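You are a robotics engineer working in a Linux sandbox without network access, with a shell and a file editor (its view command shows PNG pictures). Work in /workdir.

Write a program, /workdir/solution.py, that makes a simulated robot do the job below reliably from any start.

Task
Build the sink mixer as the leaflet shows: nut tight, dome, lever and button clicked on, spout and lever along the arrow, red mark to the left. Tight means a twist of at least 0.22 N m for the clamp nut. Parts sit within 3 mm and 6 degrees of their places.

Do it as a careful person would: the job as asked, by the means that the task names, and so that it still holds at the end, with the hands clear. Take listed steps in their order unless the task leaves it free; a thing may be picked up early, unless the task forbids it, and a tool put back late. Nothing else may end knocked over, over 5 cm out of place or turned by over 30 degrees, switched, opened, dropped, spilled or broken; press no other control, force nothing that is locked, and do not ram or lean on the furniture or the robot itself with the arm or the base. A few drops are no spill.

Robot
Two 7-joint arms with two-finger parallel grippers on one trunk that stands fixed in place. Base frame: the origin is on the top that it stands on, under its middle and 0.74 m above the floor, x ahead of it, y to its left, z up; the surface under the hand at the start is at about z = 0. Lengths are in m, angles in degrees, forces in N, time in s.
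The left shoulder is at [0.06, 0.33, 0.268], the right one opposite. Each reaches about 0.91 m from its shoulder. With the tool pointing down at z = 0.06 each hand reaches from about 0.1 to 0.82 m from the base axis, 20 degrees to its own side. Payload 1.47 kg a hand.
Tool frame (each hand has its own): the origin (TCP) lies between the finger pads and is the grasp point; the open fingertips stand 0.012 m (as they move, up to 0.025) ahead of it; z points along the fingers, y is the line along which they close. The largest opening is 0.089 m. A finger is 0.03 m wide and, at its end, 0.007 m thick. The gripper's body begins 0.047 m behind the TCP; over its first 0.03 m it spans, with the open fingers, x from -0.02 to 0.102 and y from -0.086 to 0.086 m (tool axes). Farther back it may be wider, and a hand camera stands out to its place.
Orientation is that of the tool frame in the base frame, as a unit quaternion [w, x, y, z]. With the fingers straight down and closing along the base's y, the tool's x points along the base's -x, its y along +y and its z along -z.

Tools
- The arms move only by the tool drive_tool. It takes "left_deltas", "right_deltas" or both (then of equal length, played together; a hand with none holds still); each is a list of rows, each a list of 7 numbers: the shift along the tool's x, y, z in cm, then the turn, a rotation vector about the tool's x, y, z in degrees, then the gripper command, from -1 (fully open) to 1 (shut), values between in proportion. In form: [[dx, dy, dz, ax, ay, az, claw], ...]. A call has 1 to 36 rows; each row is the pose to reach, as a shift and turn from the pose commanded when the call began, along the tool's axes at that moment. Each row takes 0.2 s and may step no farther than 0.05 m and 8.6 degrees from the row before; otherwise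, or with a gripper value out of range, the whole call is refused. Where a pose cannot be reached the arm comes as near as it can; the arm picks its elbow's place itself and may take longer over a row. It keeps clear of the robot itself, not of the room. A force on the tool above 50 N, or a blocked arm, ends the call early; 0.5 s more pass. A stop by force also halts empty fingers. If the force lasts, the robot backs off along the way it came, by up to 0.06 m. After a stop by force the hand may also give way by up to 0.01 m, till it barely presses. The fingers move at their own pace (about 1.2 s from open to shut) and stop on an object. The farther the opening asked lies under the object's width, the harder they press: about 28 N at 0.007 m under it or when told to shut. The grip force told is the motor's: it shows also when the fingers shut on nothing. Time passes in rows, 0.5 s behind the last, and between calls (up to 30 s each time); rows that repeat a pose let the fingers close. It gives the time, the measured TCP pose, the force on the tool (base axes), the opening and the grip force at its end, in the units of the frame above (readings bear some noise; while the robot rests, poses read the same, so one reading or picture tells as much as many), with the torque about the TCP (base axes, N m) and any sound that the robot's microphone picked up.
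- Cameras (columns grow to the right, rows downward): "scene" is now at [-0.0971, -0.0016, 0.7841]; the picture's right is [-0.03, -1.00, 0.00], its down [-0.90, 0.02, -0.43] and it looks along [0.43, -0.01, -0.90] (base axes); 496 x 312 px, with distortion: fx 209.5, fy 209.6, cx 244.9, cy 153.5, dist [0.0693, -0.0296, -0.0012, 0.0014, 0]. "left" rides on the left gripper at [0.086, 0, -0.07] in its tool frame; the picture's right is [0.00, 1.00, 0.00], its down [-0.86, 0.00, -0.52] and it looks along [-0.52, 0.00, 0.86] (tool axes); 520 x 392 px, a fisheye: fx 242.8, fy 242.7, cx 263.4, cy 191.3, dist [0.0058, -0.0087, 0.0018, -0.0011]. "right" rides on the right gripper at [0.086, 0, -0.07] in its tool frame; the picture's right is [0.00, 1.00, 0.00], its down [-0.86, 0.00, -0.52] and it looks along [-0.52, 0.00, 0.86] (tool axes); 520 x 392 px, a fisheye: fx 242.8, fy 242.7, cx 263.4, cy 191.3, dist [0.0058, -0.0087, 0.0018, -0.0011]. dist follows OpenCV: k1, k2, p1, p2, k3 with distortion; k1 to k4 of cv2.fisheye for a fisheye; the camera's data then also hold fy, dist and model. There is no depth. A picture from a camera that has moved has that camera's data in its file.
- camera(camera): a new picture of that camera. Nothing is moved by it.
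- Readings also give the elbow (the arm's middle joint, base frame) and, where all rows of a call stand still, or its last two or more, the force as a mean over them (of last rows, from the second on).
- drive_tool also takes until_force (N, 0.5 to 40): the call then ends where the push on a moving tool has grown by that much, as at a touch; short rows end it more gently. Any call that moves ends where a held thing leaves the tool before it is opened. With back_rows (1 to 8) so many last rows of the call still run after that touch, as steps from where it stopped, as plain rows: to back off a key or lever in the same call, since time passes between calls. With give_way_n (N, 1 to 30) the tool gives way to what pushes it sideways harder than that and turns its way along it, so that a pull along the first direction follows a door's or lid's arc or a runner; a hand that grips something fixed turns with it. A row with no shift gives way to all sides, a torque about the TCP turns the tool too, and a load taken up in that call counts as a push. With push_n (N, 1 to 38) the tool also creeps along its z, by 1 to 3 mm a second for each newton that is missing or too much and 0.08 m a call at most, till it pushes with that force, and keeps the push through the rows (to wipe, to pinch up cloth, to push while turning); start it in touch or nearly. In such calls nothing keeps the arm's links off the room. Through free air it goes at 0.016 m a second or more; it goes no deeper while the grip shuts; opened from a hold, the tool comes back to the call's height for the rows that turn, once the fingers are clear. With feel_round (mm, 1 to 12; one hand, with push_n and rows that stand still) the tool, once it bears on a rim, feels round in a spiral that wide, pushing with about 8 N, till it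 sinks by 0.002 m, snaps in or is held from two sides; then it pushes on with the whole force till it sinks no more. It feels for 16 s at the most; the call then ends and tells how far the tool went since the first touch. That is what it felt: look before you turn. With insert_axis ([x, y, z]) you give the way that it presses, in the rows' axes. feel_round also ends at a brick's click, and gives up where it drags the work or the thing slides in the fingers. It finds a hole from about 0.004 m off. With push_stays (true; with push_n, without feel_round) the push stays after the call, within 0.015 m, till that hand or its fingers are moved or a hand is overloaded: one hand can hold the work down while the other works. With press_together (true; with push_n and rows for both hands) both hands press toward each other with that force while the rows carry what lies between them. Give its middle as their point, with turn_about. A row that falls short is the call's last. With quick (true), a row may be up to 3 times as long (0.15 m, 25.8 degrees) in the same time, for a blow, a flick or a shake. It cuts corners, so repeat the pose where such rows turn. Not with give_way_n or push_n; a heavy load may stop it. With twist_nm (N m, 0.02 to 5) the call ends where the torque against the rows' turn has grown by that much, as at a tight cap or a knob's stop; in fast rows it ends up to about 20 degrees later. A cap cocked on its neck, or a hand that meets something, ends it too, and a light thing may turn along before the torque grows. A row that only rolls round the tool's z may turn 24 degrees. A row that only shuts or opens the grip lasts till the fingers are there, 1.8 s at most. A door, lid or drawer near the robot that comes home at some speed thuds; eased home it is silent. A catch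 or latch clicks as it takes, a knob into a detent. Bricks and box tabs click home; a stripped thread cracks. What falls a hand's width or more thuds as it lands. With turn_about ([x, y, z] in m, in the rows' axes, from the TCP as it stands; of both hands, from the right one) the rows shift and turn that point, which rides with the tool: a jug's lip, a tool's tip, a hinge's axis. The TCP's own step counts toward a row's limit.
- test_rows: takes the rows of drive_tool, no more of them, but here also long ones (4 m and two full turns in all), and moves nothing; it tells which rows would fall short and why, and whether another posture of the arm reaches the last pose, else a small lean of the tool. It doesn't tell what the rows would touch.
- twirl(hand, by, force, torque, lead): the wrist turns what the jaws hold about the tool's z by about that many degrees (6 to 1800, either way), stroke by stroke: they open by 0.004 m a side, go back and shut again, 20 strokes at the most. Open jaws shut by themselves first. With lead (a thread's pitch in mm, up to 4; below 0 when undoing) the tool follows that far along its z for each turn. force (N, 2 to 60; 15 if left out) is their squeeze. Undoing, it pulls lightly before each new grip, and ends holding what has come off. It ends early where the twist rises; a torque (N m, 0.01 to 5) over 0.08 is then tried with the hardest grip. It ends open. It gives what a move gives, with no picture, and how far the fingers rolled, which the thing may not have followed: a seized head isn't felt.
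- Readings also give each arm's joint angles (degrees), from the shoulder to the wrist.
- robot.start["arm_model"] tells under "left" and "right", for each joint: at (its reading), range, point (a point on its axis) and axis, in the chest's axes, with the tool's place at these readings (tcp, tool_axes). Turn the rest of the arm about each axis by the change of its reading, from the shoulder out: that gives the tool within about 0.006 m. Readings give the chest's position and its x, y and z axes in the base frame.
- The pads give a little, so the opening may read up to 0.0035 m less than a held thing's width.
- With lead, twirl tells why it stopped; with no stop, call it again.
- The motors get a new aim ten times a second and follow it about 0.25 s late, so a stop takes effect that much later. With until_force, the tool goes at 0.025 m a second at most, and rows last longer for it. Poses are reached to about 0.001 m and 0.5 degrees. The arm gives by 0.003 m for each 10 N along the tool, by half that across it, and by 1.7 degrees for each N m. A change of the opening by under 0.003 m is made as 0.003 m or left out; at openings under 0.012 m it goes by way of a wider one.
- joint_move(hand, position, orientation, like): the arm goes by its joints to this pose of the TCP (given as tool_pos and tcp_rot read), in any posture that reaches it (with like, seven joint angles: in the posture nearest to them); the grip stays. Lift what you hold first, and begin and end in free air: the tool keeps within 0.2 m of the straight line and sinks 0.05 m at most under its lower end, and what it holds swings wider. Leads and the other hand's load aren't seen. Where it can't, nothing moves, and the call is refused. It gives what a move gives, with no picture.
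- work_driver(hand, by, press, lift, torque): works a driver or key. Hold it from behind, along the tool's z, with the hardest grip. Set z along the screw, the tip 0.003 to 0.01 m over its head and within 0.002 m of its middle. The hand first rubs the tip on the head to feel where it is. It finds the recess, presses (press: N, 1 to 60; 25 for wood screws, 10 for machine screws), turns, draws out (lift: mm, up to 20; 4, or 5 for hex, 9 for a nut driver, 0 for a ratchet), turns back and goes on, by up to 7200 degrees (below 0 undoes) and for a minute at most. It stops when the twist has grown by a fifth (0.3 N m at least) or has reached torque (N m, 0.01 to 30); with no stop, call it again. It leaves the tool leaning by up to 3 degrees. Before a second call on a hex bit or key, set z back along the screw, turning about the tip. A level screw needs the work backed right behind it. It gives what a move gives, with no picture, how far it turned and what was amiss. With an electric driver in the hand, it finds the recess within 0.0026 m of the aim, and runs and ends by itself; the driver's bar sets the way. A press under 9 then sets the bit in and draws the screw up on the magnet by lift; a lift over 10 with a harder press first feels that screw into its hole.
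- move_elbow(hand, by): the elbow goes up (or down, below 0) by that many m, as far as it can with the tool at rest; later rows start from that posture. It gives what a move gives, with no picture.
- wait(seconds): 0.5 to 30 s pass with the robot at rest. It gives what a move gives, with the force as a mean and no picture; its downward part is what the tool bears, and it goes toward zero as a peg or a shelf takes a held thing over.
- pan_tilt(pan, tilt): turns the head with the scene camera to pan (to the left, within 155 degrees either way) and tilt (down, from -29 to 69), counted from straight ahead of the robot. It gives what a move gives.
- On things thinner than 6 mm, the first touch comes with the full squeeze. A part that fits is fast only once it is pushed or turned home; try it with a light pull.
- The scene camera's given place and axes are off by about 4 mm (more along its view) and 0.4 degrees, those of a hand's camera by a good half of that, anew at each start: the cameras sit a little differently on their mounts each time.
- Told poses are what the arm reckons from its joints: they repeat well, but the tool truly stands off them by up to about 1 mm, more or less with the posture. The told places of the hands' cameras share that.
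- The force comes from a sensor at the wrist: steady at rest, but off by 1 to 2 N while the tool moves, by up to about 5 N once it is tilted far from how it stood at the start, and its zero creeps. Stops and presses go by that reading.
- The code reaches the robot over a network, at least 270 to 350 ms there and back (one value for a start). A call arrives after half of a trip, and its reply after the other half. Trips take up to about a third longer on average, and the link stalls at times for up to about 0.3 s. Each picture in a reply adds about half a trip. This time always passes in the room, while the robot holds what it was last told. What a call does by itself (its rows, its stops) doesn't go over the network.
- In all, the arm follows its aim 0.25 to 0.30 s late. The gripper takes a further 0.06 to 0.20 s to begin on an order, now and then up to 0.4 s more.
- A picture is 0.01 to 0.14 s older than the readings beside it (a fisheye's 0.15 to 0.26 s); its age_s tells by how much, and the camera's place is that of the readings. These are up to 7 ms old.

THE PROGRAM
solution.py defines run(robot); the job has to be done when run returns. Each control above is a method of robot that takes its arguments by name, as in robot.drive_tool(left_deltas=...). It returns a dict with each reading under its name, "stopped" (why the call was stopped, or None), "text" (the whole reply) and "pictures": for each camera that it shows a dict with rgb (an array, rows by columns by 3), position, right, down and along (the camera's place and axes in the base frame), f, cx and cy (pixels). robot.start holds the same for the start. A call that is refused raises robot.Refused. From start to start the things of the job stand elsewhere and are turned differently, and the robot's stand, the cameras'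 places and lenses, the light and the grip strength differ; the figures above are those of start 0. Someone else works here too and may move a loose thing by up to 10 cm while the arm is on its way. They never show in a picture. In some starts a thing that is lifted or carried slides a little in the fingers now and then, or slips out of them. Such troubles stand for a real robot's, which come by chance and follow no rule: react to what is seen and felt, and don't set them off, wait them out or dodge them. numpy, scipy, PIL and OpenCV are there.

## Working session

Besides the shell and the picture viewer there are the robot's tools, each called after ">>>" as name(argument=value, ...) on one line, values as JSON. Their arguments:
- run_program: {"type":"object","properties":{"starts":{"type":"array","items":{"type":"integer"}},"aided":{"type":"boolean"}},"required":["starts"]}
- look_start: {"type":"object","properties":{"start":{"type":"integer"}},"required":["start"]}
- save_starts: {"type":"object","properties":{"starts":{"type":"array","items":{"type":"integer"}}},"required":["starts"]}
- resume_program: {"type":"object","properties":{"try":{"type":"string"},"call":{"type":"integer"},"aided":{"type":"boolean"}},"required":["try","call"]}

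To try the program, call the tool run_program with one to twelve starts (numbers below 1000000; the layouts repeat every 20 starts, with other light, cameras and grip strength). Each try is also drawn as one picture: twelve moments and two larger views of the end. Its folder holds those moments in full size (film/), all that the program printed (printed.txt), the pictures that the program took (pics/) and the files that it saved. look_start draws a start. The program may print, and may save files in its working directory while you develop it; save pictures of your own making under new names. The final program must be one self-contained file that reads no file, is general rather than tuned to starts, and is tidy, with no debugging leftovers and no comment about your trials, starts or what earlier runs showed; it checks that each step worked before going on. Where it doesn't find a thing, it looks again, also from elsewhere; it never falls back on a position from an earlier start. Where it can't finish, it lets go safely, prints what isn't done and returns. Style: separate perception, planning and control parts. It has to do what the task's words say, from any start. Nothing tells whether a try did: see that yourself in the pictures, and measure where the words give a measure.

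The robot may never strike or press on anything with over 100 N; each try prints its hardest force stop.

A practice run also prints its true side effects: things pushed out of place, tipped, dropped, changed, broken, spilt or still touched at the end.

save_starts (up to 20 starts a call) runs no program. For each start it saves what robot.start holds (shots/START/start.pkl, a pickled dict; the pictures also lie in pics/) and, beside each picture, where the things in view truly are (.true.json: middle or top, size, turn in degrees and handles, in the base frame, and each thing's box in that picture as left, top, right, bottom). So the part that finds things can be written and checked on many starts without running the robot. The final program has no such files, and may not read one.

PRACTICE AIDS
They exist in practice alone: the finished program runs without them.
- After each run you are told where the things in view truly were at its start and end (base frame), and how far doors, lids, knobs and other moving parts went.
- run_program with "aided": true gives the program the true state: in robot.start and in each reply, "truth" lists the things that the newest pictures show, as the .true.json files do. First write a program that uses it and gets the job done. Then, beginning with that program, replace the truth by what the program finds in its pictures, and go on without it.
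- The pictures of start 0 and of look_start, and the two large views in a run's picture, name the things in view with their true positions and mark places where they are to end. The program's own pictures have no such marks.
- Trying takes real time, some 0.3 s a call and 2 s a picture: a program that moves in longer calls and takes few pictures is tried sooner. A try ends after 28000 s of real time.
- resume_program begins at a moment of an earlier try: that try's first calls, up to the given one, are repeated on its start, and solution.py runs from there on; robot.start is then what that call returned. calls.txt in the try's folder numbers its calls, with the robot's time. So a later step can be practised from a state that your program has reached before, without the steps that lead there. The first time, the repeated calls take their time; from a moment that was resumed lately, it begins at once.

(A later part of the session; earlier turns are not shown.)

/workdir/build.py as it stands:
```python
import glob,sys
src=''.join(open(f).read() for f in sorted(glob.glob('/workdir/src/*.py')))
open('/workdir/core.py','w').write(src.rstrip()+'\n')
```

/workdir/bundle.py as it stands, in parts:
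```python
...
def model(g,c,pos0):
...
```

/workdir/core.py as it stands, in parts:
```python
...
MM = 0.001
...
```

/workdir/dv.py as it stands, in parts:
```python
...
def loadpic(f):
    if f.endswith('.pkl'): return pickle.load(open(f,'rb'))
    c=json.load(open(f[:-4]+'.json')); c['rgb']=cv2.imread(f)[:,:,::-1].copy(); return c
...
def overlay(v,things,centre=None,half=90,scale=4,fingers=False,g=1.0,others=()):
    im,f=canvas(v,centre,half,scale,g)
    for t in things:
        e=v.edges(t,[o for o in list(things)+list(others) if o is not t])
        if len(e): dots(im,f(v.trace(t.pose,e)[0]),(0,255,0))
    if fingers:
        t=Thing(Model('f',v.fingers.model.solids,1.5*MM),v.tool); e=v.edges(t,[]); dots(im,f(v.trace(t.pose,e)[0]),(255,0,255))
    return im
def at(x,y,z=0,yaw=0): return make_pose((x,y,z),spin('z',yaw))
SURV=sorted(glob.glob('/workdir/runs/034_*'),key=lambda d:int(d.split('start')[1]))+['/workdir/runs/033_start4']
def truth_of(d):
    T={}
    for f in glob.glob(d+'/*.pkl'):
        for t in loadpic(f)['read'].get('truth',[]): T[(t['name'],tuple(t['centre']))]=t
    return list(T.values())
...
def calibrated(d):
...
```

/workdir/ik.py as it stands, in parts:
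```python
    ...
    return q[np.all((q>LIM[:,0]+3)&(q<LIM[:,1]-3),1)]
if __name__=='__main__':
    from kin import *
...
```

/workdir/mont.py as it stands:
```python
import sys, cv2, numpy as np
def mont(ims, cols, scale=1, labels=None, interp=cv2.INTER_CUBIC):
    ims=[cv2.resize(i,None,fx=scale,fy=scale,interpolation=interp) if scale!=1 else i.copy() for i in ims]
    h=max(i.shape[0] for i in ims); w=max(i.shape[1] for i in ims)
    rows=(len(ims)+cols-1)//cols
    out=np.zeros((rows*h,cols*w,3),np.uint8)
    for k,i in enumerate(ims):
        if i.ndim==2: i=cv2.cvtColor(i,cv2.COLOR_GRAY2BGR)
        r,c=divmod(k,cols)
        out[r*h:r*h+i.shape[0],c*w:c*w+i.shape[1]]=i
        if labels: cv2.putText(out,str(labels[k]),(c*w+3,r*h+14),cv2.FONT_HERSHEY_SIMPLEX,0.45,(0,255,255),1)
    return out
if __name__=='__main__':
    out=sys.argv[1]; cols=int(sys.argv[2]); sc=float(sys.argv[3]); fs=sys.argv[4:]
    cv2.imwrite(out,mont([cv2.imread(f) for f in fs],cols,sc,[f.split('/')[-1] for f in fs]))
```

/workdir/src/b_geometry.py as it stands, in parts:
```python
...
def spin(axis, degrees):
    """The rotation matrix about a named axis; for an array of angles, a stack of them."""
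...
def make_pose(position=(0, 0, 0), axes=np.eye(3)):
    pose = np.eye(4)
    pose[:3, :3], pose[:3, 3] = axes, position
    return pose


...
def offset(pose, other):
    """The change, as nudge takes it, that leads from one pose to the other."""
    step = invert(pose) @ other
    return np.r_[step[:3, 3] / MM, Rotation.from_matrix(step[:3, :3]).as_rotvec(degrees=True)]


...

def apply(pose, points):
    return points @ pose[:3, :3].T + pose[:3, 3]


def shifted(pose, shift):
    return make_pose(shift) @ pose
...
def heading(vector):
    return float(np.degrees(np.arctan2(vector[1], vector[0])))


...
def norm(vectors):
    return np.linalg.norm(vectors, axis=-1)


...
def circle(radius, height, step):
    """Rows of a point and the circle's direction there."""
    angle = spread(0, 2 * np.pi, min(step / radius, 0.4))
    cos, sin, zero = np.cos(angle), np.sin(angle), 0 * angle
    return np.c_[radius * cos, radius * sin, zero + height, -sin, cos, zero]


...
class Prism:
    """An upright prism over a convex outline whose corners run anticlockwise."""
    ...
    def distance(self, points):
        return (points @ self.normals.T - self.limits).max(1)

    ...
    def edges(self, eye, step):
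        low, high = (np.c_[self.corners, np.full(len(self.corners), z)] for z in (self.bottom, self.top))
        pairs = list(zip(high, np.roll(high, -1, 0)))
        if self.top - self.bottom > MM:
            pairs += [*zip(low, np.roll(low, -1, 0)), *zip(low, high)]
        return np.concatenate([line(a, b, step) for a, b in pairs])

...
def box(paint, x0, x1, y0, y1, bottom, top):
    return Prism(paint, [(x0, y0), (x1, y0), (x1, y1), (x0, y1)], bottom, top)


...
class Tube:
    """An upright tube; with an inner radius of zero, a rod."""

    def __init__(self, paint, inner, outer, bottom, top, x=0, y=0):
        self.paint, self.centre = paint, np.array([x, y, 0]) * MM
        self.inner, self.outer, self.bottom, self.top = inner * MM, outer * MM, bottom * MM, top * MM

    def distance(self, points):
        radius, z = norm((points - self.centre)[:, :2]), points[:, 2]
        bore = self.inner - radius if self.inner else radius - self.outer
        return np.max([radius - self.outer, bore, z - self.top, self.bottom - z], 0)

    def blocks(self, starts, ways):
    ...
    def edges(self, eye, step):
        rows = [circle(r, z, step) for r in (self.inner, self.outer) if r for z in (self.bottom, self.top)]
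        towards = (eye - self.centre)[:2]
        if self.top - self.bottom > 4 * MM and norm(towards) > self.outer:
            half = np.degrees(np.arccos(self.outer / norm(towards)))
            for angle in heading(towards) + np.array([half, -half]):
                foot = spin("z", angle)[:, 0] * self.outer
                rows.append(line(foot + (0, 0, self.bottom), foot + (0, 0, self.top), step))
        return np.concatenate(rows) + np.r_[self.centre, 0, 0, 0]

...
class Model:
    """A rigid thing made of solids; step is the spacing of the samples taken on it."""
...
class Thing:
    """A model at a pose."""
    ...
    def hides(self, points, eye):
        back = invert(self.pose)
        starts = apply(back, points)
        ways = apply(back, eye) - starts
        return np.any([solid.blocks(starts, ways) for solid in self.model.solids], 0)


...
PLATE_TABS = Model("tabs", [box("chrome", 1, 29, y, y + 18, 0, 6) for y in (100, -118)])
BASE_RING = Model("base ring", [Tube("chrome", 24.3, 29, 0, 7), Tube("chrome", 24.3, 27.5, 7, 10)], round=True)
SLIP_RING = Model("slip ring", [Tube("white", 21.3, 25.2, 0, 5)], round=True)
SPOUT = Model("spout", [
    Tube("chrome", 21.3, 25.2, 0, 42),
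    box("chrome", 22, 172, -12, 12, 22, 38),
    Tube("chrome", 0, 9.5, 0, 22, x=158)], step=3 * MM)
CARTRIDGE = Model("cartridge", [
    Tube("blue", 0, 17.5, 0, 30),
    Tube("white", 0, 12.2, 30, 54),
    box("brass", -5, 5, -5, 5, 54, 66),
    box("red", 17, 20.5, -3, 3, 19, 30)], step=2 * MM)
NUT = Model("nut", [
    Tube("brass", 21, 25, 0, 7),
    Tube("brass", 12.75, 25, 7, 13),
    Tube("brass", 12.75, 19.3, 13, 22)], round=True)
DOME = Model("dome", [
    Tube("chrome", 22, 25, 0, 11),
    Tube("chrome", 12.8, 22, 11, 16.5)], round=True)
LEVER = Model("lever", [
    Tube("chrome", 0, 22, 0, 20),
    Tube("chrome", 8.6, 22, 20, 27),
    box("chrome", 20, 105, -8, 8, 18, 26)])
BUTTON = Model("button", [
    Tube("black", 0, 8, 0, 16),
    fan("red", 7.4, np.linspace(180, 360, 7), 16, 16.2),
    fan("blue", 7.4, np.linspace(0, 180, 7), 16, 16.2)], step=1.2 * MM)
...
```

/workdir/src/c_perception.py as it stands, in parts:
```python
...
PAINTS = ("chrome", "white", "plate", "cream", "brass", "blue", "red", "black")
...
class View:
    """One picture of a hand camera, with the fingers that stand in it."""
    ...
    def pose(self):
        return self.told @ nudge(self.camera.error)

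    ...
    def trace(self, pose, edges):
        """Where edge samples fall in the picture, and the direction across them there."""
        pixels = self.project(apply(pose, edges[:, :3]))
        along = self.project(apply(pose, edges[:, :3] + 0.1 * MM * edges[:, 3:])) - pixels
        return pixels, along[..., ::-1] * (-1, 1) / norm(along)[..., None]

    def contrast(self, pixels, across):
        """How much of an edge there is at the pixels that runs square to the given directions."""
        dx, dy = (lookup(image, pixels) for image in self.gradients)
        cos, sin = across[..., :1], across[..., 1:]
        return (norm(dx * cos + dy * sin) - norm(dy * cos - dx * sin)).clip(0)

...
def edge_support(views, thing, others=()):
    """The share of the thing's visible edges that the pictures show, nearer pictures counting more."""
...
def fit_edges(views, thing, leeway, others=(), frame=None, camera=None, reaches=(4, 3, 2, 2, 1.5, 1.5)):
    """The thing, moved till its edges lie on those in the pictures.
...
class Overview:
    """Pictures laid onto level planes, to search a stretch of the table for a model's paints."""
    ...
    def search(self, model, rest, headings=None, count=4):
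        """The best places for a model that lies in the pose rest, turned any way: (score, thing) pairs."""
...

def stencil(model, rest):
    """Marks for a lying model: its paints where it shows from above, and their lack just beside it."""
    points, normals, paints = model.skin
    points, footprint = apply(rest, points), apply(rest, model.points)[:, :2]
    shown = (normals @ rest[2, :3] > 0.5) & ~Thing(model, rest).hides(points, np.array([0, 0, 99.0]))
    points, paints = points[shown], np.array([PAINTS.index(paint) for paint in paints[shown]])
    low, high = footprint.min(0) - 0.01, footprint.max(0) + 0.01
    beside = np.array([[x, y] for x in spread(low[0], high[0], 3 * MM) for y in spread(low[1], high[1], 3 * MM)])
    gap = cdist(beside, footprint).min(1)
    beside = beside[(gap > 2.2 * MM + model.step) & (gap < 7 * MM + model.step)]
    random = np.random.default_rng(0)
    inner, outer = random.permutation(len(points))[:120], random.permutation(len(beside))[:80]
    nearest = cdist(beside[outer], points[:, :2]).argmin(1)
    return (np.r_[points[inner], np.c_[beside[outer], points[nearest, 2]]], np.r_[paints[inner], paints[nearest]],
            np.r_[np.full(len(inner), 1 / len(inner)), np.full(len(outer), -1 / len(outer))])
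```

```bash
cd /workdir && python3 - <<'E'
s=open('src/c_perception.py').read()
a=s.index('def stencil(')
s=s[:a]+'''def stencil(model, rest):
    """Marks for a lying model: its paints where it shows from above, and their lack just beside it."""
    points, normals, paints = model.skin
    points, footprint = apply(rest, points), apply(rest, model.points)[:, :2]
    shown = (normals @ rest[2, :3] > 0.5) & ~Thing(model, rest).hides(points, np.array([0, 0, 99.0]))
    random = np.random.default_rng(0)
    inner = random.permutation(np.flatnonzero(shown))[:120]
    points, paints = points[inner], np.array([PAINTS.index(paint) for paint in paints[inner]])
    beside = random.uniform(footprint.min(0) - 0.015, footprint.max(0) + 0.015, (4000, 2))
    gap = cdist(beside, footprint).min(1) - model.step
    beside = beside[(gap > 2 * MM) & (gap < 7 * MM)][:len(points)]
    heights = points[cdist(beside, points[:, :2]).argmin(1), 2]
    return (np.r_[points, np.c_[beside, heights]], np.r_[paints, paints[:len(beside)]],
            np.r_[np.full(len(points), 1 / len(points)), np.full(len(beside), -1 / len(beside))])


'''
open('src/c_perception.py','w').write(s)
s=open('src/b_geometry.py').read()
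s=s.replace('''BASE_RING = Model(''','''RING_REST = Model("ring rest", [box("wood", -90, 90, -35, 35, 0, 10), box("wood", -70, 70, -20, 20, 10, 17)])
LEAFLET = Model("leaflet", [Prism("white", [(0, 0), (193, 0), (193, 265)], -210, 210)], step=6 * MM)
BASE_RING = Model(''')
open('src/b_geometry.py','w').write(s)
E
python3 build.py
cat > t_parts.py <<'E'
from dv import *
import time
for d in SURV[:13]:
    V,B,cams=calibrated(d); views=V['left']+V['right']; t0=time.time()
    TT=truth_of(d); T=[t for t in map(true_thing,TT) if t]
    ov=Overview(V['left'][:5]+V['right'][:5],np.array([0,-0.6]),(1.0,0.6),0.006,[B['left']])
    res=ov.search(LEAFLET,make_pose(axes=spin('x',90)),headings=np.arange(-20,21,4),count=1); sc,lf=res[0]
    f=fit_edges(views,lf,(15,0,15,0,3,0),[B['left']],reaches=(12,8,5,3,2))
    t=[t for t in TT if t['name']=='mixer leaflet'][0]; c=lambda l:((apply(l.pose,np.array([0.0965,0.1325,0]))-t['centre'])[:2]*1000).round(0)
    out=f"{d.split('_')[1]:9s} leaf {sc:.2f} {c(lf)} {c(f)} {heading(f.pose[:,0])-t['yaw']-90:.1f} s{edge_support(views,f,[B['left']]):.2f} {time.time()-t0:.0f}s"
    ov=Overview(views,np.array([-0.05,-0.65]),(0.75,0.65),0.003,[B['left'],f])
    for m,z in [(SPOUT,0),(LEVER,0),(CARTRIDGE,0),(NUT,0),(DOME,0),(BASE_RING,0),(SLIP_RING,0.018),(BUTTON,0)]:
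        res=ov.search(m,at(0,0,z),count=5)
        good=[];bad=[]
        for sc,th in res:
            t=min([t for t in T if t.model is m],key=lambda t:norm(t.position-th.position))
            (good if norm(t.position-th.position)<0.015 else bad).append((sc,t,th))
        other=[b for b in bad if min(t.distance(b[2].points).min() for t in T)>0.003]
        out+=f" |{m.name[:4]} "
        for sc,t,th in good[:1]:
            g=fit_edges(views,th,(5,5,0,0,0,0 if m.round else 20),[B['left']],reaches=(6,4,3,2,1.5,1.5))
            out+=f'{sc:.2f} s{edge_support(views,g,[B["left"]]):.2f} e{norm(t.position-g.position)*1000:.1f}'+('' if m.round else f' a{offset(t.pose,th.pose)[5]:.0f}/{offset(t.pose,g.pose)[5]:.0f}')
        out+=(f" x{other[0][0]:.2f}" if other else '')
    print(out,f'{time.time()-t0:.0f}s',flush=True)
E
python3 t_parts.py
```

```text
start0    leaf 0.58 [-17.  -1.] [4. 1.] 0.4 s0.58 3s |spou 0.89 s0.51 e2.1 a2/0 x0.62 |leve 0.84 s0.55 e1.0 a-2/1 x0.62 |cart 0.49 s0.53 e0.6 a-77/-91 x0.30 |nut 0.60 s0.59 e1.6 |dome 0.80 s0.52 e1.5 x0.31 |base 0.66 s0.60 e2.3 x0.40 |slip 0.82 s0.63 e2.1 x0.28 |butt 0.59 s0.63 e1.1 a8/3 14s
start21   leaf 0.54 [-16.  -2.] [ 3. -1.] 0.2 s0.56 2s |spou 0.96 s0.47 e0.9 a-0/-0 |leve 0.92 s0.48 e0.7 a2/1 x0.67 |cart 0.52 s0.51 e0.7 a142/156 x0.31 |nut 0.57 s0.36 e4.2 |dome 0.86 s0.43 e3.3 x0.31 |base 0.90 s0.54 e3.1 x0.38 |slip 0.95 s0.60 e1.9 x0.29 |butt 0.73 s0.58 e0.9 a3/-7 14s
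start42   leaf 0.57 [-16.  -1.] [4. 2.] 0.0 s0.62 2s |spou 0.89 s0.48 e1.3 a-1/-0 x0.62 |leve 0.93 s0.52 e1.6 a-2/-0 x0.64 |cart 0.48 s0.52 e1.3 a-44/-26 x0.31 |nut 0.66 s0.58 e1.0 |dome 0.88 s0.49 e1.9 x0.32 |base 0.82 s0.58 e1.7 x0.33 |slip 0.93 s0.63 e1.3 x0.31 |butt 0.61 s0.68 e1.0 a21/0 14s
start63   leaf 0.60 [-14.  -6.] [2. 0.] -0.2 s0.50 2s |spou 0.91 s0.57 e1.2 a1/1 x0.67 |leve 0.86 s0.57 e0.3 a-2/0 x0.71 |cart 0.45 s0.49 e3.4 a76/89 x0.33 |nut 0.58 s0.64 e2.0 |dome 0.83 s0.47 e2.2 x0.29 |base 0.75 s0.60 e3.3 x0.27 |slip 0.87 s0.66 e2.4 x0.27 |butt 0.61 s0.64 e1.1 a-9/0 15s
start85   leaf 0.53 [-50.   2.] [-47.  -4.] 0.9 s0.07 2s |spou 0.95 s0.48 e0.7 a-1/0 |leve 0.91 s0.51 e1.2 a1/1 |cart 0.47 s0.50 e0.6 a17/-2 x0.33 |nut 0.62 s0.52 e1.0 |dome 0.90 s0.43 e2.0 x0.27 |base 0.87 s0.56 e1.0 x0.36 |slip 0.93 s0.60 e1.0 |butt 0.63 s0.62 e1.4 a-12/3 14s
start106  leaf 0.57 [-48.   5.] [-37.  -0.] -1.3 s0.11 2s |spou 0.89 s0.53 e0.2 a-1/-0 |leve 0.92 s0.58 e1.4 a1/-1 |cart 0.42 s0.55 e2.8 a165/-176 x0.29 |nut 0.60 s0.62 e2.6 |dome 0.85 s0.47 e1.4 x0.27 |base 0.87 s0.63 e1.2 x0.40 |slip 0.96 s0.72 e1.2 x0.25 |butt 0.50 s0.56 e1.7 a7/-1 15s
start127  leaf 0.49 [-7. -5.] [ 5. -1.] 0.2 s0.50 2s |spou 0.89 s0.46 e1.4 a-1/0 |leve 0.88 s0.50 e1.9 a2/1 x0.63 |cart 0.49 s0.57 e1.6 a54/71 x0.29 |nut 0.64 s0.43 e6.0 |dome 0.81 s0.45 e2.9 x0.32 |base 0.67 s0.53 e1.4 x0.39 |slip 0.88 s0.61 e0.8 x0.30 |butt 0.44 s0.57 e1.4 a-19/-3 17s
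start149  leaf 0.59 [-23.  -2.] [ 3. -2.] -1.8 s0.29 2s |spou 0.86 s0.47 e2.9 a3/1 x0.63 |leve 0.91 s0.49 e2.8 a4/1 x0.71 |cart 0.54 s0.60 e1.4 a-5/0 x0.30 |nut 0.55 s0.34 e7.2 |dome 0.85 s0.53 e2.8 x0.31 |base 0.88 s0.63 e0.2 x0.29 |slip 0.93 s0.71 e1.6 x0.26 |butt 0.57 s0.65 e2.7 a23/4 15s
start172  leaf 0.53 [-48.   4.] [-26.  -1.] 0.2 s0.15 3s |spou 0.84 s0.49 e1.9 a-1/1 x0.70 |leve 0.91 s0.54 e2.1 a1/-0 |cart 0.49 s0.55 e0.7 a-13/-20 x0.34 |nut 0.52 s0.46 e1.4 |dome 0.87 s0.44 e2.5 x0.27 |base 0.72 s0.58 e1.6 x0.29 |slip 0.89 s0.67 e1.3 x0.26 |butt 0.52 s0.62 e2.6 a-3/-1 17s
start193  leaf 0.63 [-18.   0.] [4. 2.] 0.1 s0.53 3s |spou 0.82 s0.49 e1.5 a-2/-0 x0.63 |leve 0.91 s0.59 e1.7 a1/1 x0.71 |cart 0.47 s0.60 e1.0 a163/-180 x0.30 |nut 0.63 s0.45 e7.6 |dome 0.87 s0.48 e2.1 x0.34 |base 0.82 s0.60 e0.8 x0.33 |slip 0.88 s0.63 e1.0 x0.25 |butt 0.49 s0.66 e1.3 a4/8 16s
start216  leaf 0.52 [-20.  -1.] [ 3. -0.] -0.3 s0.59 2s |spou 0.91 s0.55 e0.5 a-0/-0 x0.63 |leve 0.89 s0.49 e0.8 a2/0 x0.71 |cart 0.48 s0.51 e0.9 a-33/-18 x0.32 |nut 0.63 s0.56 e1.7 |dome 0.85 s0.49 e1.2 x0.30 |base 0.85 s0.59 e1.8 x0.35 |slip 0.93 s0.68 e0.6 x0.26 |butt 0.63 s0.56 e0.6 a-5/-0 15s
start239  leaf 0.52 [-8. -1.] [4. 0.] -0.2 s0.59 2s |spou 0.94 s0.50 e0.7 a-1/0 x0.63 |leve 0.93 s0.55 e0.6 a1/0 x0.68 |cart 0.54 s0.57 e0.7 a114/101 x0.31 |nut 0.70 s0.60 e1.4 |dome 0.86 s0.46 e1.1 |base 0.71 s0.58 e0.4 x0.36 |slip 0.82 s0.64 e1.4 x0.26 |butt 0.72 s0.60 e0.6 a9/-4 17s
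start4    leaf 0.55 [-20.  -1.] [ 4. -1.] 0.3 s0.63 3s |spou 0.85 s0.53 e0.7 a1/-0 x0.62 |leve 0.87 s0.54 e0.7 a-3/-1 x0.69 |cart 0.48 s0.58 e1.5 a-67/-81 x0.32 |nut 0.61 s0.57 e2.1 |dome 0.87 s0.42 e0.6 x0.30 |base 0.72 s0.55 e0.8 x0.35 |slip 0.89 s0.62 e0.9 x0.28 |butt 0.54 s0.61 e0.5 a5/2 15s
```

```bash
cd /workdir && cat > t_close.py <<'E'
from dv import *
import sys
V,B,cams=calibrated(SURV[0]); T=[t for t in map(true_thing,truth_of(SURV[0])) if t]
ims=[]
for name,m,h,n in [('cart',CARTRIDGE,'right',4),('nut',NUT,'right',3),('dome',DOME,'right',3),('lever',LEVER,'right',3),('base',BASE_RING,'left',3),('button',BUTTON,'right',3),('spout',SPOUT,'left',4)]:
    if name not in sys.argv: continue
    vs=[View(loadpic(f'runs/004_start0/{name}{k}.pkl'),cams[h],0.0887) for k in range(n)]
    t=[t for t in T if t.model is m][0]
    g=fit_edges(vs,t,(3,3,1,0,0,0 if m.round else 3))
    print(name,offset(t.pose,g.pose),edge_support(vs,g))
    for v in vs[:4 if name=='cart' else 2]:
        c=g.position+(0,0,g.points[:,2].max()/2); half=int(243*0.036/norm(v.eye-c))+8
        im=overlay(v,[g],c,half,6,g=1.4); ims.append(cv2.resize(im,(480,480),interpolation=cv2.INTER_AREA)[::-1,::-1])
cv2.imwrite('v/m.png',mont(ims,4))
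E
python3 t_close.py cart nut dome lever base
```

```text
cart [ 0.51 -0.4   0.81  0.    0.   -1.08] 0.5348431185184862
nut [0.05 0.08 0.33 0.   0.   0.  ] 0.5441165799505193
dome [-0.62 -0.11  0.12  0.    0.    0.  ] 0.4351236710299772
lever [-0.34 -0.79  1.02  0.    0.   -0.03] 0.4936422589307618
base [ 0.34  1.33 -0.35  0.    0.   -0.  ] 0.7617912579836114
```

View /workdir/v/m.png

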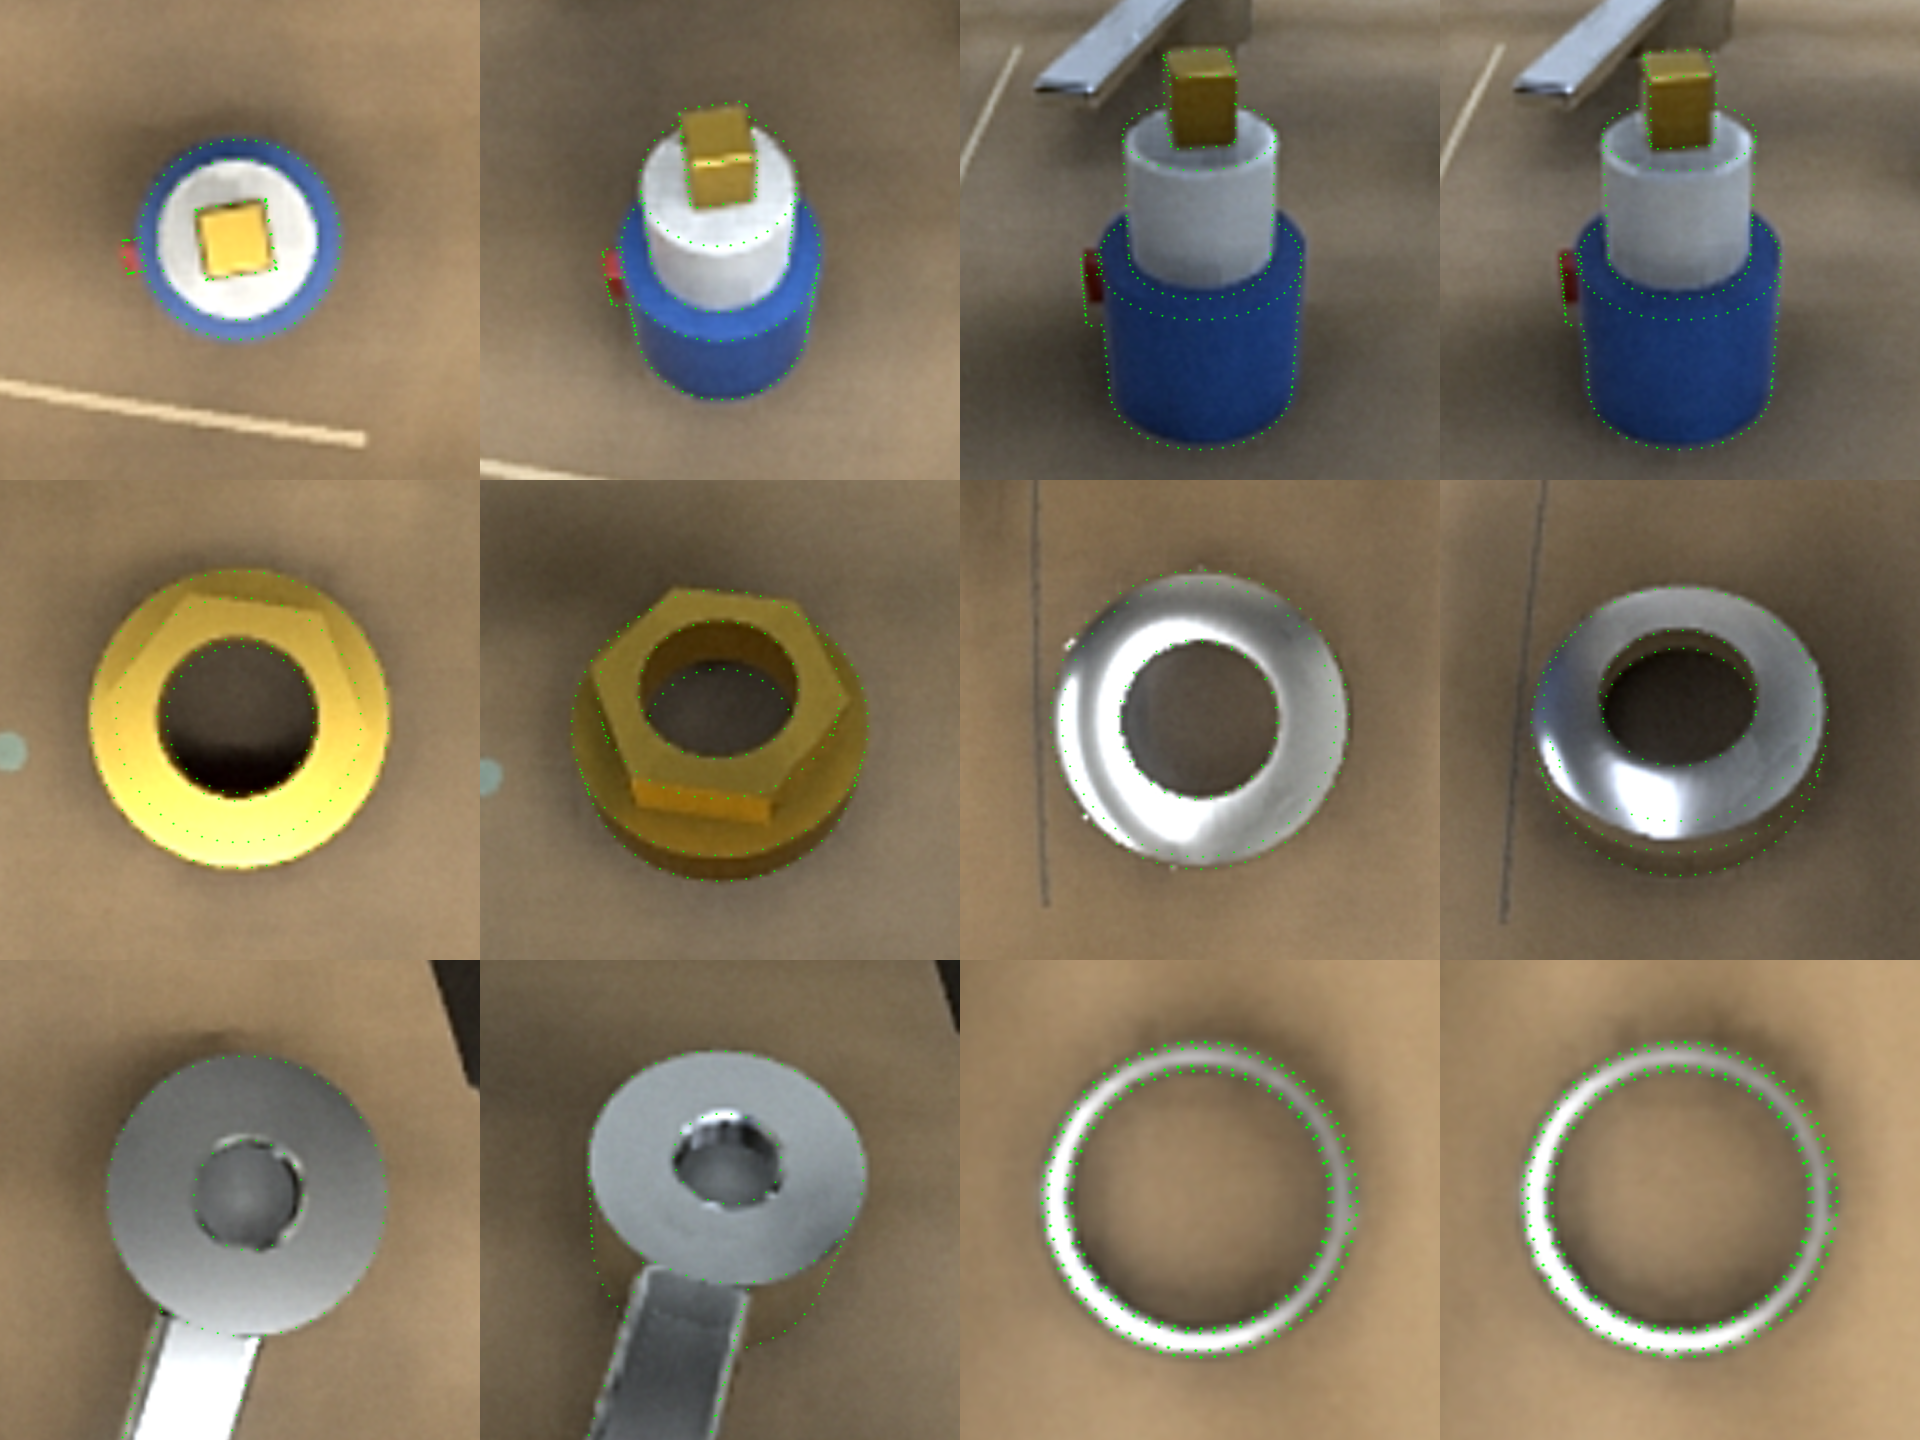

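```bash
cd /workdir && python3 - <<'E'
s=open('src/b_geometry.py').read()
s=s.replace('''    """An upright tube; with an inner radius of zero, a rod."""

    def __init__(self, paint, inner, outer, bottom, top, x=0, y=0):
        self.paint, self.centre = paint, np.array([x, y, 0]) * MM''','''    """An upright tube; with an inner radius of zero, a rod. A rough one is only roughly round outside."""

    def __init__(self, paint, inner, outer, bottom, top, x=0, rough=False):
        self.paint, self.centre, self.rough = paint, np.array([x, 0, 0]) * MM, rough''')
s=s.replace('''        rows = [circle(r, z, step) for r in (self.inner, self.outer) if r for z in (self.bottom, self.top)]
        towards = (eye - self.centre)[:2]
        if self.top - self.bottom > 4 * MM and norm(towards) > self.outer:''','''        radii = [self.inner] if self.rough else [self.inner, self.outer]
        rows = [circle(r, z, step) for r in radii if r for z in (self.bottom, self.top)]
        towards = (eye - self.centre)[:2]
        if self.top - self.bottom > 4 * MM and norm(towards) > self.outer and not self.rough:''')
s=s.replace('''    Tube("blue", 0, 17.5, 0, 30),
    Tube("white", 0, 12.2, 30, 54),''','''    Tube("blue", 0, 17.5, 0, 33),
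    Tube("white", 0, 12.1, 33, 54),''').replace('box("red", 17, 20.5, -3, 3, 19, 30)','box("red", 17, 20.3, -2.7, 2.7, 25, 33)')
s=s.replace('''    Tube("brass", 21, 25, 0, 7),
    Tube("brass", 12.75, 25, 7, 13),
    Tube("brass", 12.75, 19.3, 13, 22)], round=True)''','''    Tube("brass", 20.8, 25, 0, 10),
    Tube("brass", 12.75, 25, 10, 13),
    Tube("brass", 12.75, 20, 13, 22, rough=True)], round=True)''')
s=s.replace('''    Tube("chrome", 12.8, 22, 11, 16.5)], round=True)''','''    Tube("chrome", 12.8, 22, 11, 13, rough=True),
    Tube("chrome", 12.8, 19, 13, 16.5, rough=True)], round=True)''')
s=s.replace('''def apply(pose, points):
    return points @ pose[:3, :3].T + pose[:3, 3]
''','''def apply(pose, points):
    """The points in the pose's parent frame; for a stack of poses, a stack of them."""
    shift = pose[:3, 3] if pose.ndim == 2 else pose[:, None, :3, 3]
    return points @ np.swapaxes(pose[..., :3, :3], -1, -2) + shift
''')
open('src/b_geometry.py','w').write(s)
E
python3 build.py
cat > t_dims.py <<'E'
"coordinate search on model dimensions, maximising edge contrast over many views"
from dv import *
def score(items,model):
    s=0
    for vs,t,others in items:
        th=Thing(model,t.pose)
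        for v in vs:
            e=v.edges(th,others)
            if len(e): s+=np.sqrt(v.contrast(*v.trace(th.pose,e))).sum()/len(e)
    return s
def tune(make,p,items,leeway,rounds=3,free=None):
    p=dict(p)
    for r in range(rounds):
        m=make(**p)
        items=[(vs,fit_edges(vs,Thing(m,t.pose),leeway,o,reaches=(3,2,1.5,1.5)),o) for vs,t,o in items]
        for k in free or p:
            ds=np.array([-2,-1.4,-0.9,-0.5,-0.2,0,0.2,0.5,0.9,1.4,2]) if r<2 else np.linspace(-0.5,0.5,11)
            sc=[score(items,make(**{**p,k:p[k]+d})) for d in ds]; p[k]=round(p[k]+ds[np.argmax(sc)],2)
        print(p,flush=True)
    return p,items
if __name__=='__main__':
    V,B,cams=calibrated(SURV[0]); T=[t for t in map(true_thing,truth_of(SURV[0])) if t]
    def it(name,m,h,n): return [([View(loadpic(f'runs/004_start0/{name}{k}.pkl'),cams[h],0.0887) for k in range(n)],[t for t in T if t.model is m][0],[])]
    tune(lambda R,z0,z1,r,z2,a,z3,l,w,lz:Model('c',[Tube('blue',0,R,z0,z1),Tube('white',0,r,z1,z2),box('brass',-a,a,-a,a,z2,z3),box('red',17,l,-w,w,lz,z1)],1*MM),dict(R=17.5,z0=0,z1=33,r=12.1,z2=54,a=5,z3=66,l=20.3,w=2.7,lz=25),it('cart',CARTRIDGE,'right',4),(3,3,0.3,0,0,3))
    tune(lambda R,z0,z1,z2,r,z3:Model('c',[Tube('b',20.8,R,z0,z1),Tube('b',r,R,z1,z2),Tube('b',r,20,z2,z3,rough=True)],1*MM),dict(R=25,z0=0,z1=10,z2=12,r=12.75,z3=22),it('nut',NUT,'right',3),(3,3,0.3,0,0,0))
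    tune(lambda R,z1,r,z2,z3:Model('c',[Tube('b',22,R,0,z1),Tube('b',r,19,z2,z3,rough=True)],1*MM),dict(R=25,z1=11,z2=12,r=12.8,z3=16.5),it('dome',DOME,'right',3),(3,3,0.3,0,0,0))
    tune(lambda R,z1,r,z2,w,z3,L:Model('c',[Tube('b',0,R,0,z1),Tube('b',r,R,z1,z2),box('b',20,L,-w,w,z3-8,z3)],1*MM),dict(R=22,z1=20,r=8.6,z2=27,w=8,z3=26,L=105),it('lever',LEVER,'right',3),(3,3,0.3,0,0,3))
    tune(lambda R,z1:Model('c',[Tube('b',0,R,0,z1),box('r',-7,7,-0.01,0.01,z1,z1+.2)],0.6*MM),dict(R=8,z1=16),it('button',BUTTON,'right',3),(3,3,0.3,0,0,3))
E
python3 t_dims.py
```

```text
{'R': np.float64(17.3), 'z0': np.float64(2.0), 'z1': np.float64(32.8), 'r': np.float64(12.3), 'z2': np.float64(53.8), 'a': np.float64(4.8), 'z3': np.float64(66.2), 'l': np.float64(18.3), 'w': np.float64(2.5), 'lz': np.float64(25.9)}
{'R': np.float64(17.3), 'z0': np.float64(2.2), 'z1': np.float64(33.0), 'r': np.float64(12.3), 'z2': np.float64(53.8), 'a': np.float64(4.8), 'z3': np.float64(66.2), 'l': np.float64(17.4), 'w': np.float64(2.5), 'lz': np.float64(23.9)}
{'R': np.float64(17.3), 'z0': np.float64(2.3), 'z1': np.float64(33.0), 'r': np.float64(12.4), 'z2': np.float64(53.8), 'a': np.float64(4.7), 'z3': np.float64(66.1), 'l': np.float64(17.0), 'w': np.float64(2.1), 'lz': np.float64(23.5)}
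{'R': np.float64(25.2), 'z0': np.float64(0.5), 'z1': np.float64(12.0), 'z2': np.float64(12.0), 'r': np.float64(12.25), 'z3': np.float64(22.2)}
{'R': np.float64(25.2), 'z0': np.float64(0.0), 'z1': np.float64(12.0), 'z2': np.float64(12.0), 'r': np.float64(12.45), 'z3': np.float64(22.2)}
{'R': np.float64(25.2), 'z0': np.float64(0.3), 'z1': np.float64(12.1), 'z2': np.float64(12.0), 'r': np.float64(12.45), 'z3': np.float64(22.2)}
{'R': np.float64(24.5), 'z1': np.float64(13.0), 'z2': np.float64(11.8), 'r': np.float64(12.8), 'z3': np.float64(17.9)}
{'R': np.float64(24.0), 'z1': np.float64(15.0), 'z2': np.float64(12.0), 'r': np.float64(12.8), 'z3': np.float64(17.7)}
{'R': np.float64(24.0), 'z1': np.float64(15.5), 'z2': np.float64(11.9), 'r': np.float64(12.8), 'z3': np.float64(17.6)}
{'R': np.float64(22.2), 'z1': np.float64(20.5), 'r': np.float64(8.8), 'z2': np.float64(26.1), 'w': np.float64(8.2), 'z3': np.float64(26.0), 'L': np.float64(103.6)}
{'R': np.float64(22.4), 'z1': np.float64(20.5), 'r': np.float64(8.3), 'z2': np.float64(25.9), 'w': np.float64(8.0), 'z3': np.float64(25.8), 'L': np.float64(103.6)}
{'R': np.float64(22.3), 'z1': np.float64(20.5), 'r': np.float64(8.7), 'z2': np.float64(25.9), 'w': np.float64(8.2), 'z3': np.float64(25.8), 'L': np.float64(103.7)}
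{'R': np.float64(7.5), 'z1': np.float64(15.8)}
{'R': np.float64(7.5), 'z1': np.float64(15.8)}
{'R': np.float64(7.5), 'z1': np.float64(15.8)}/workdir/core.py:138: RuntimeWarning: invalid value encountered in divide
  outward = np.c_[sides[:, 1], -sides[:, 0]] / norm(sides)[:, None]
/workdir/core.py:113: RuntimeWarning: invalid value encountered in divide
  way = (end - start) / length
```

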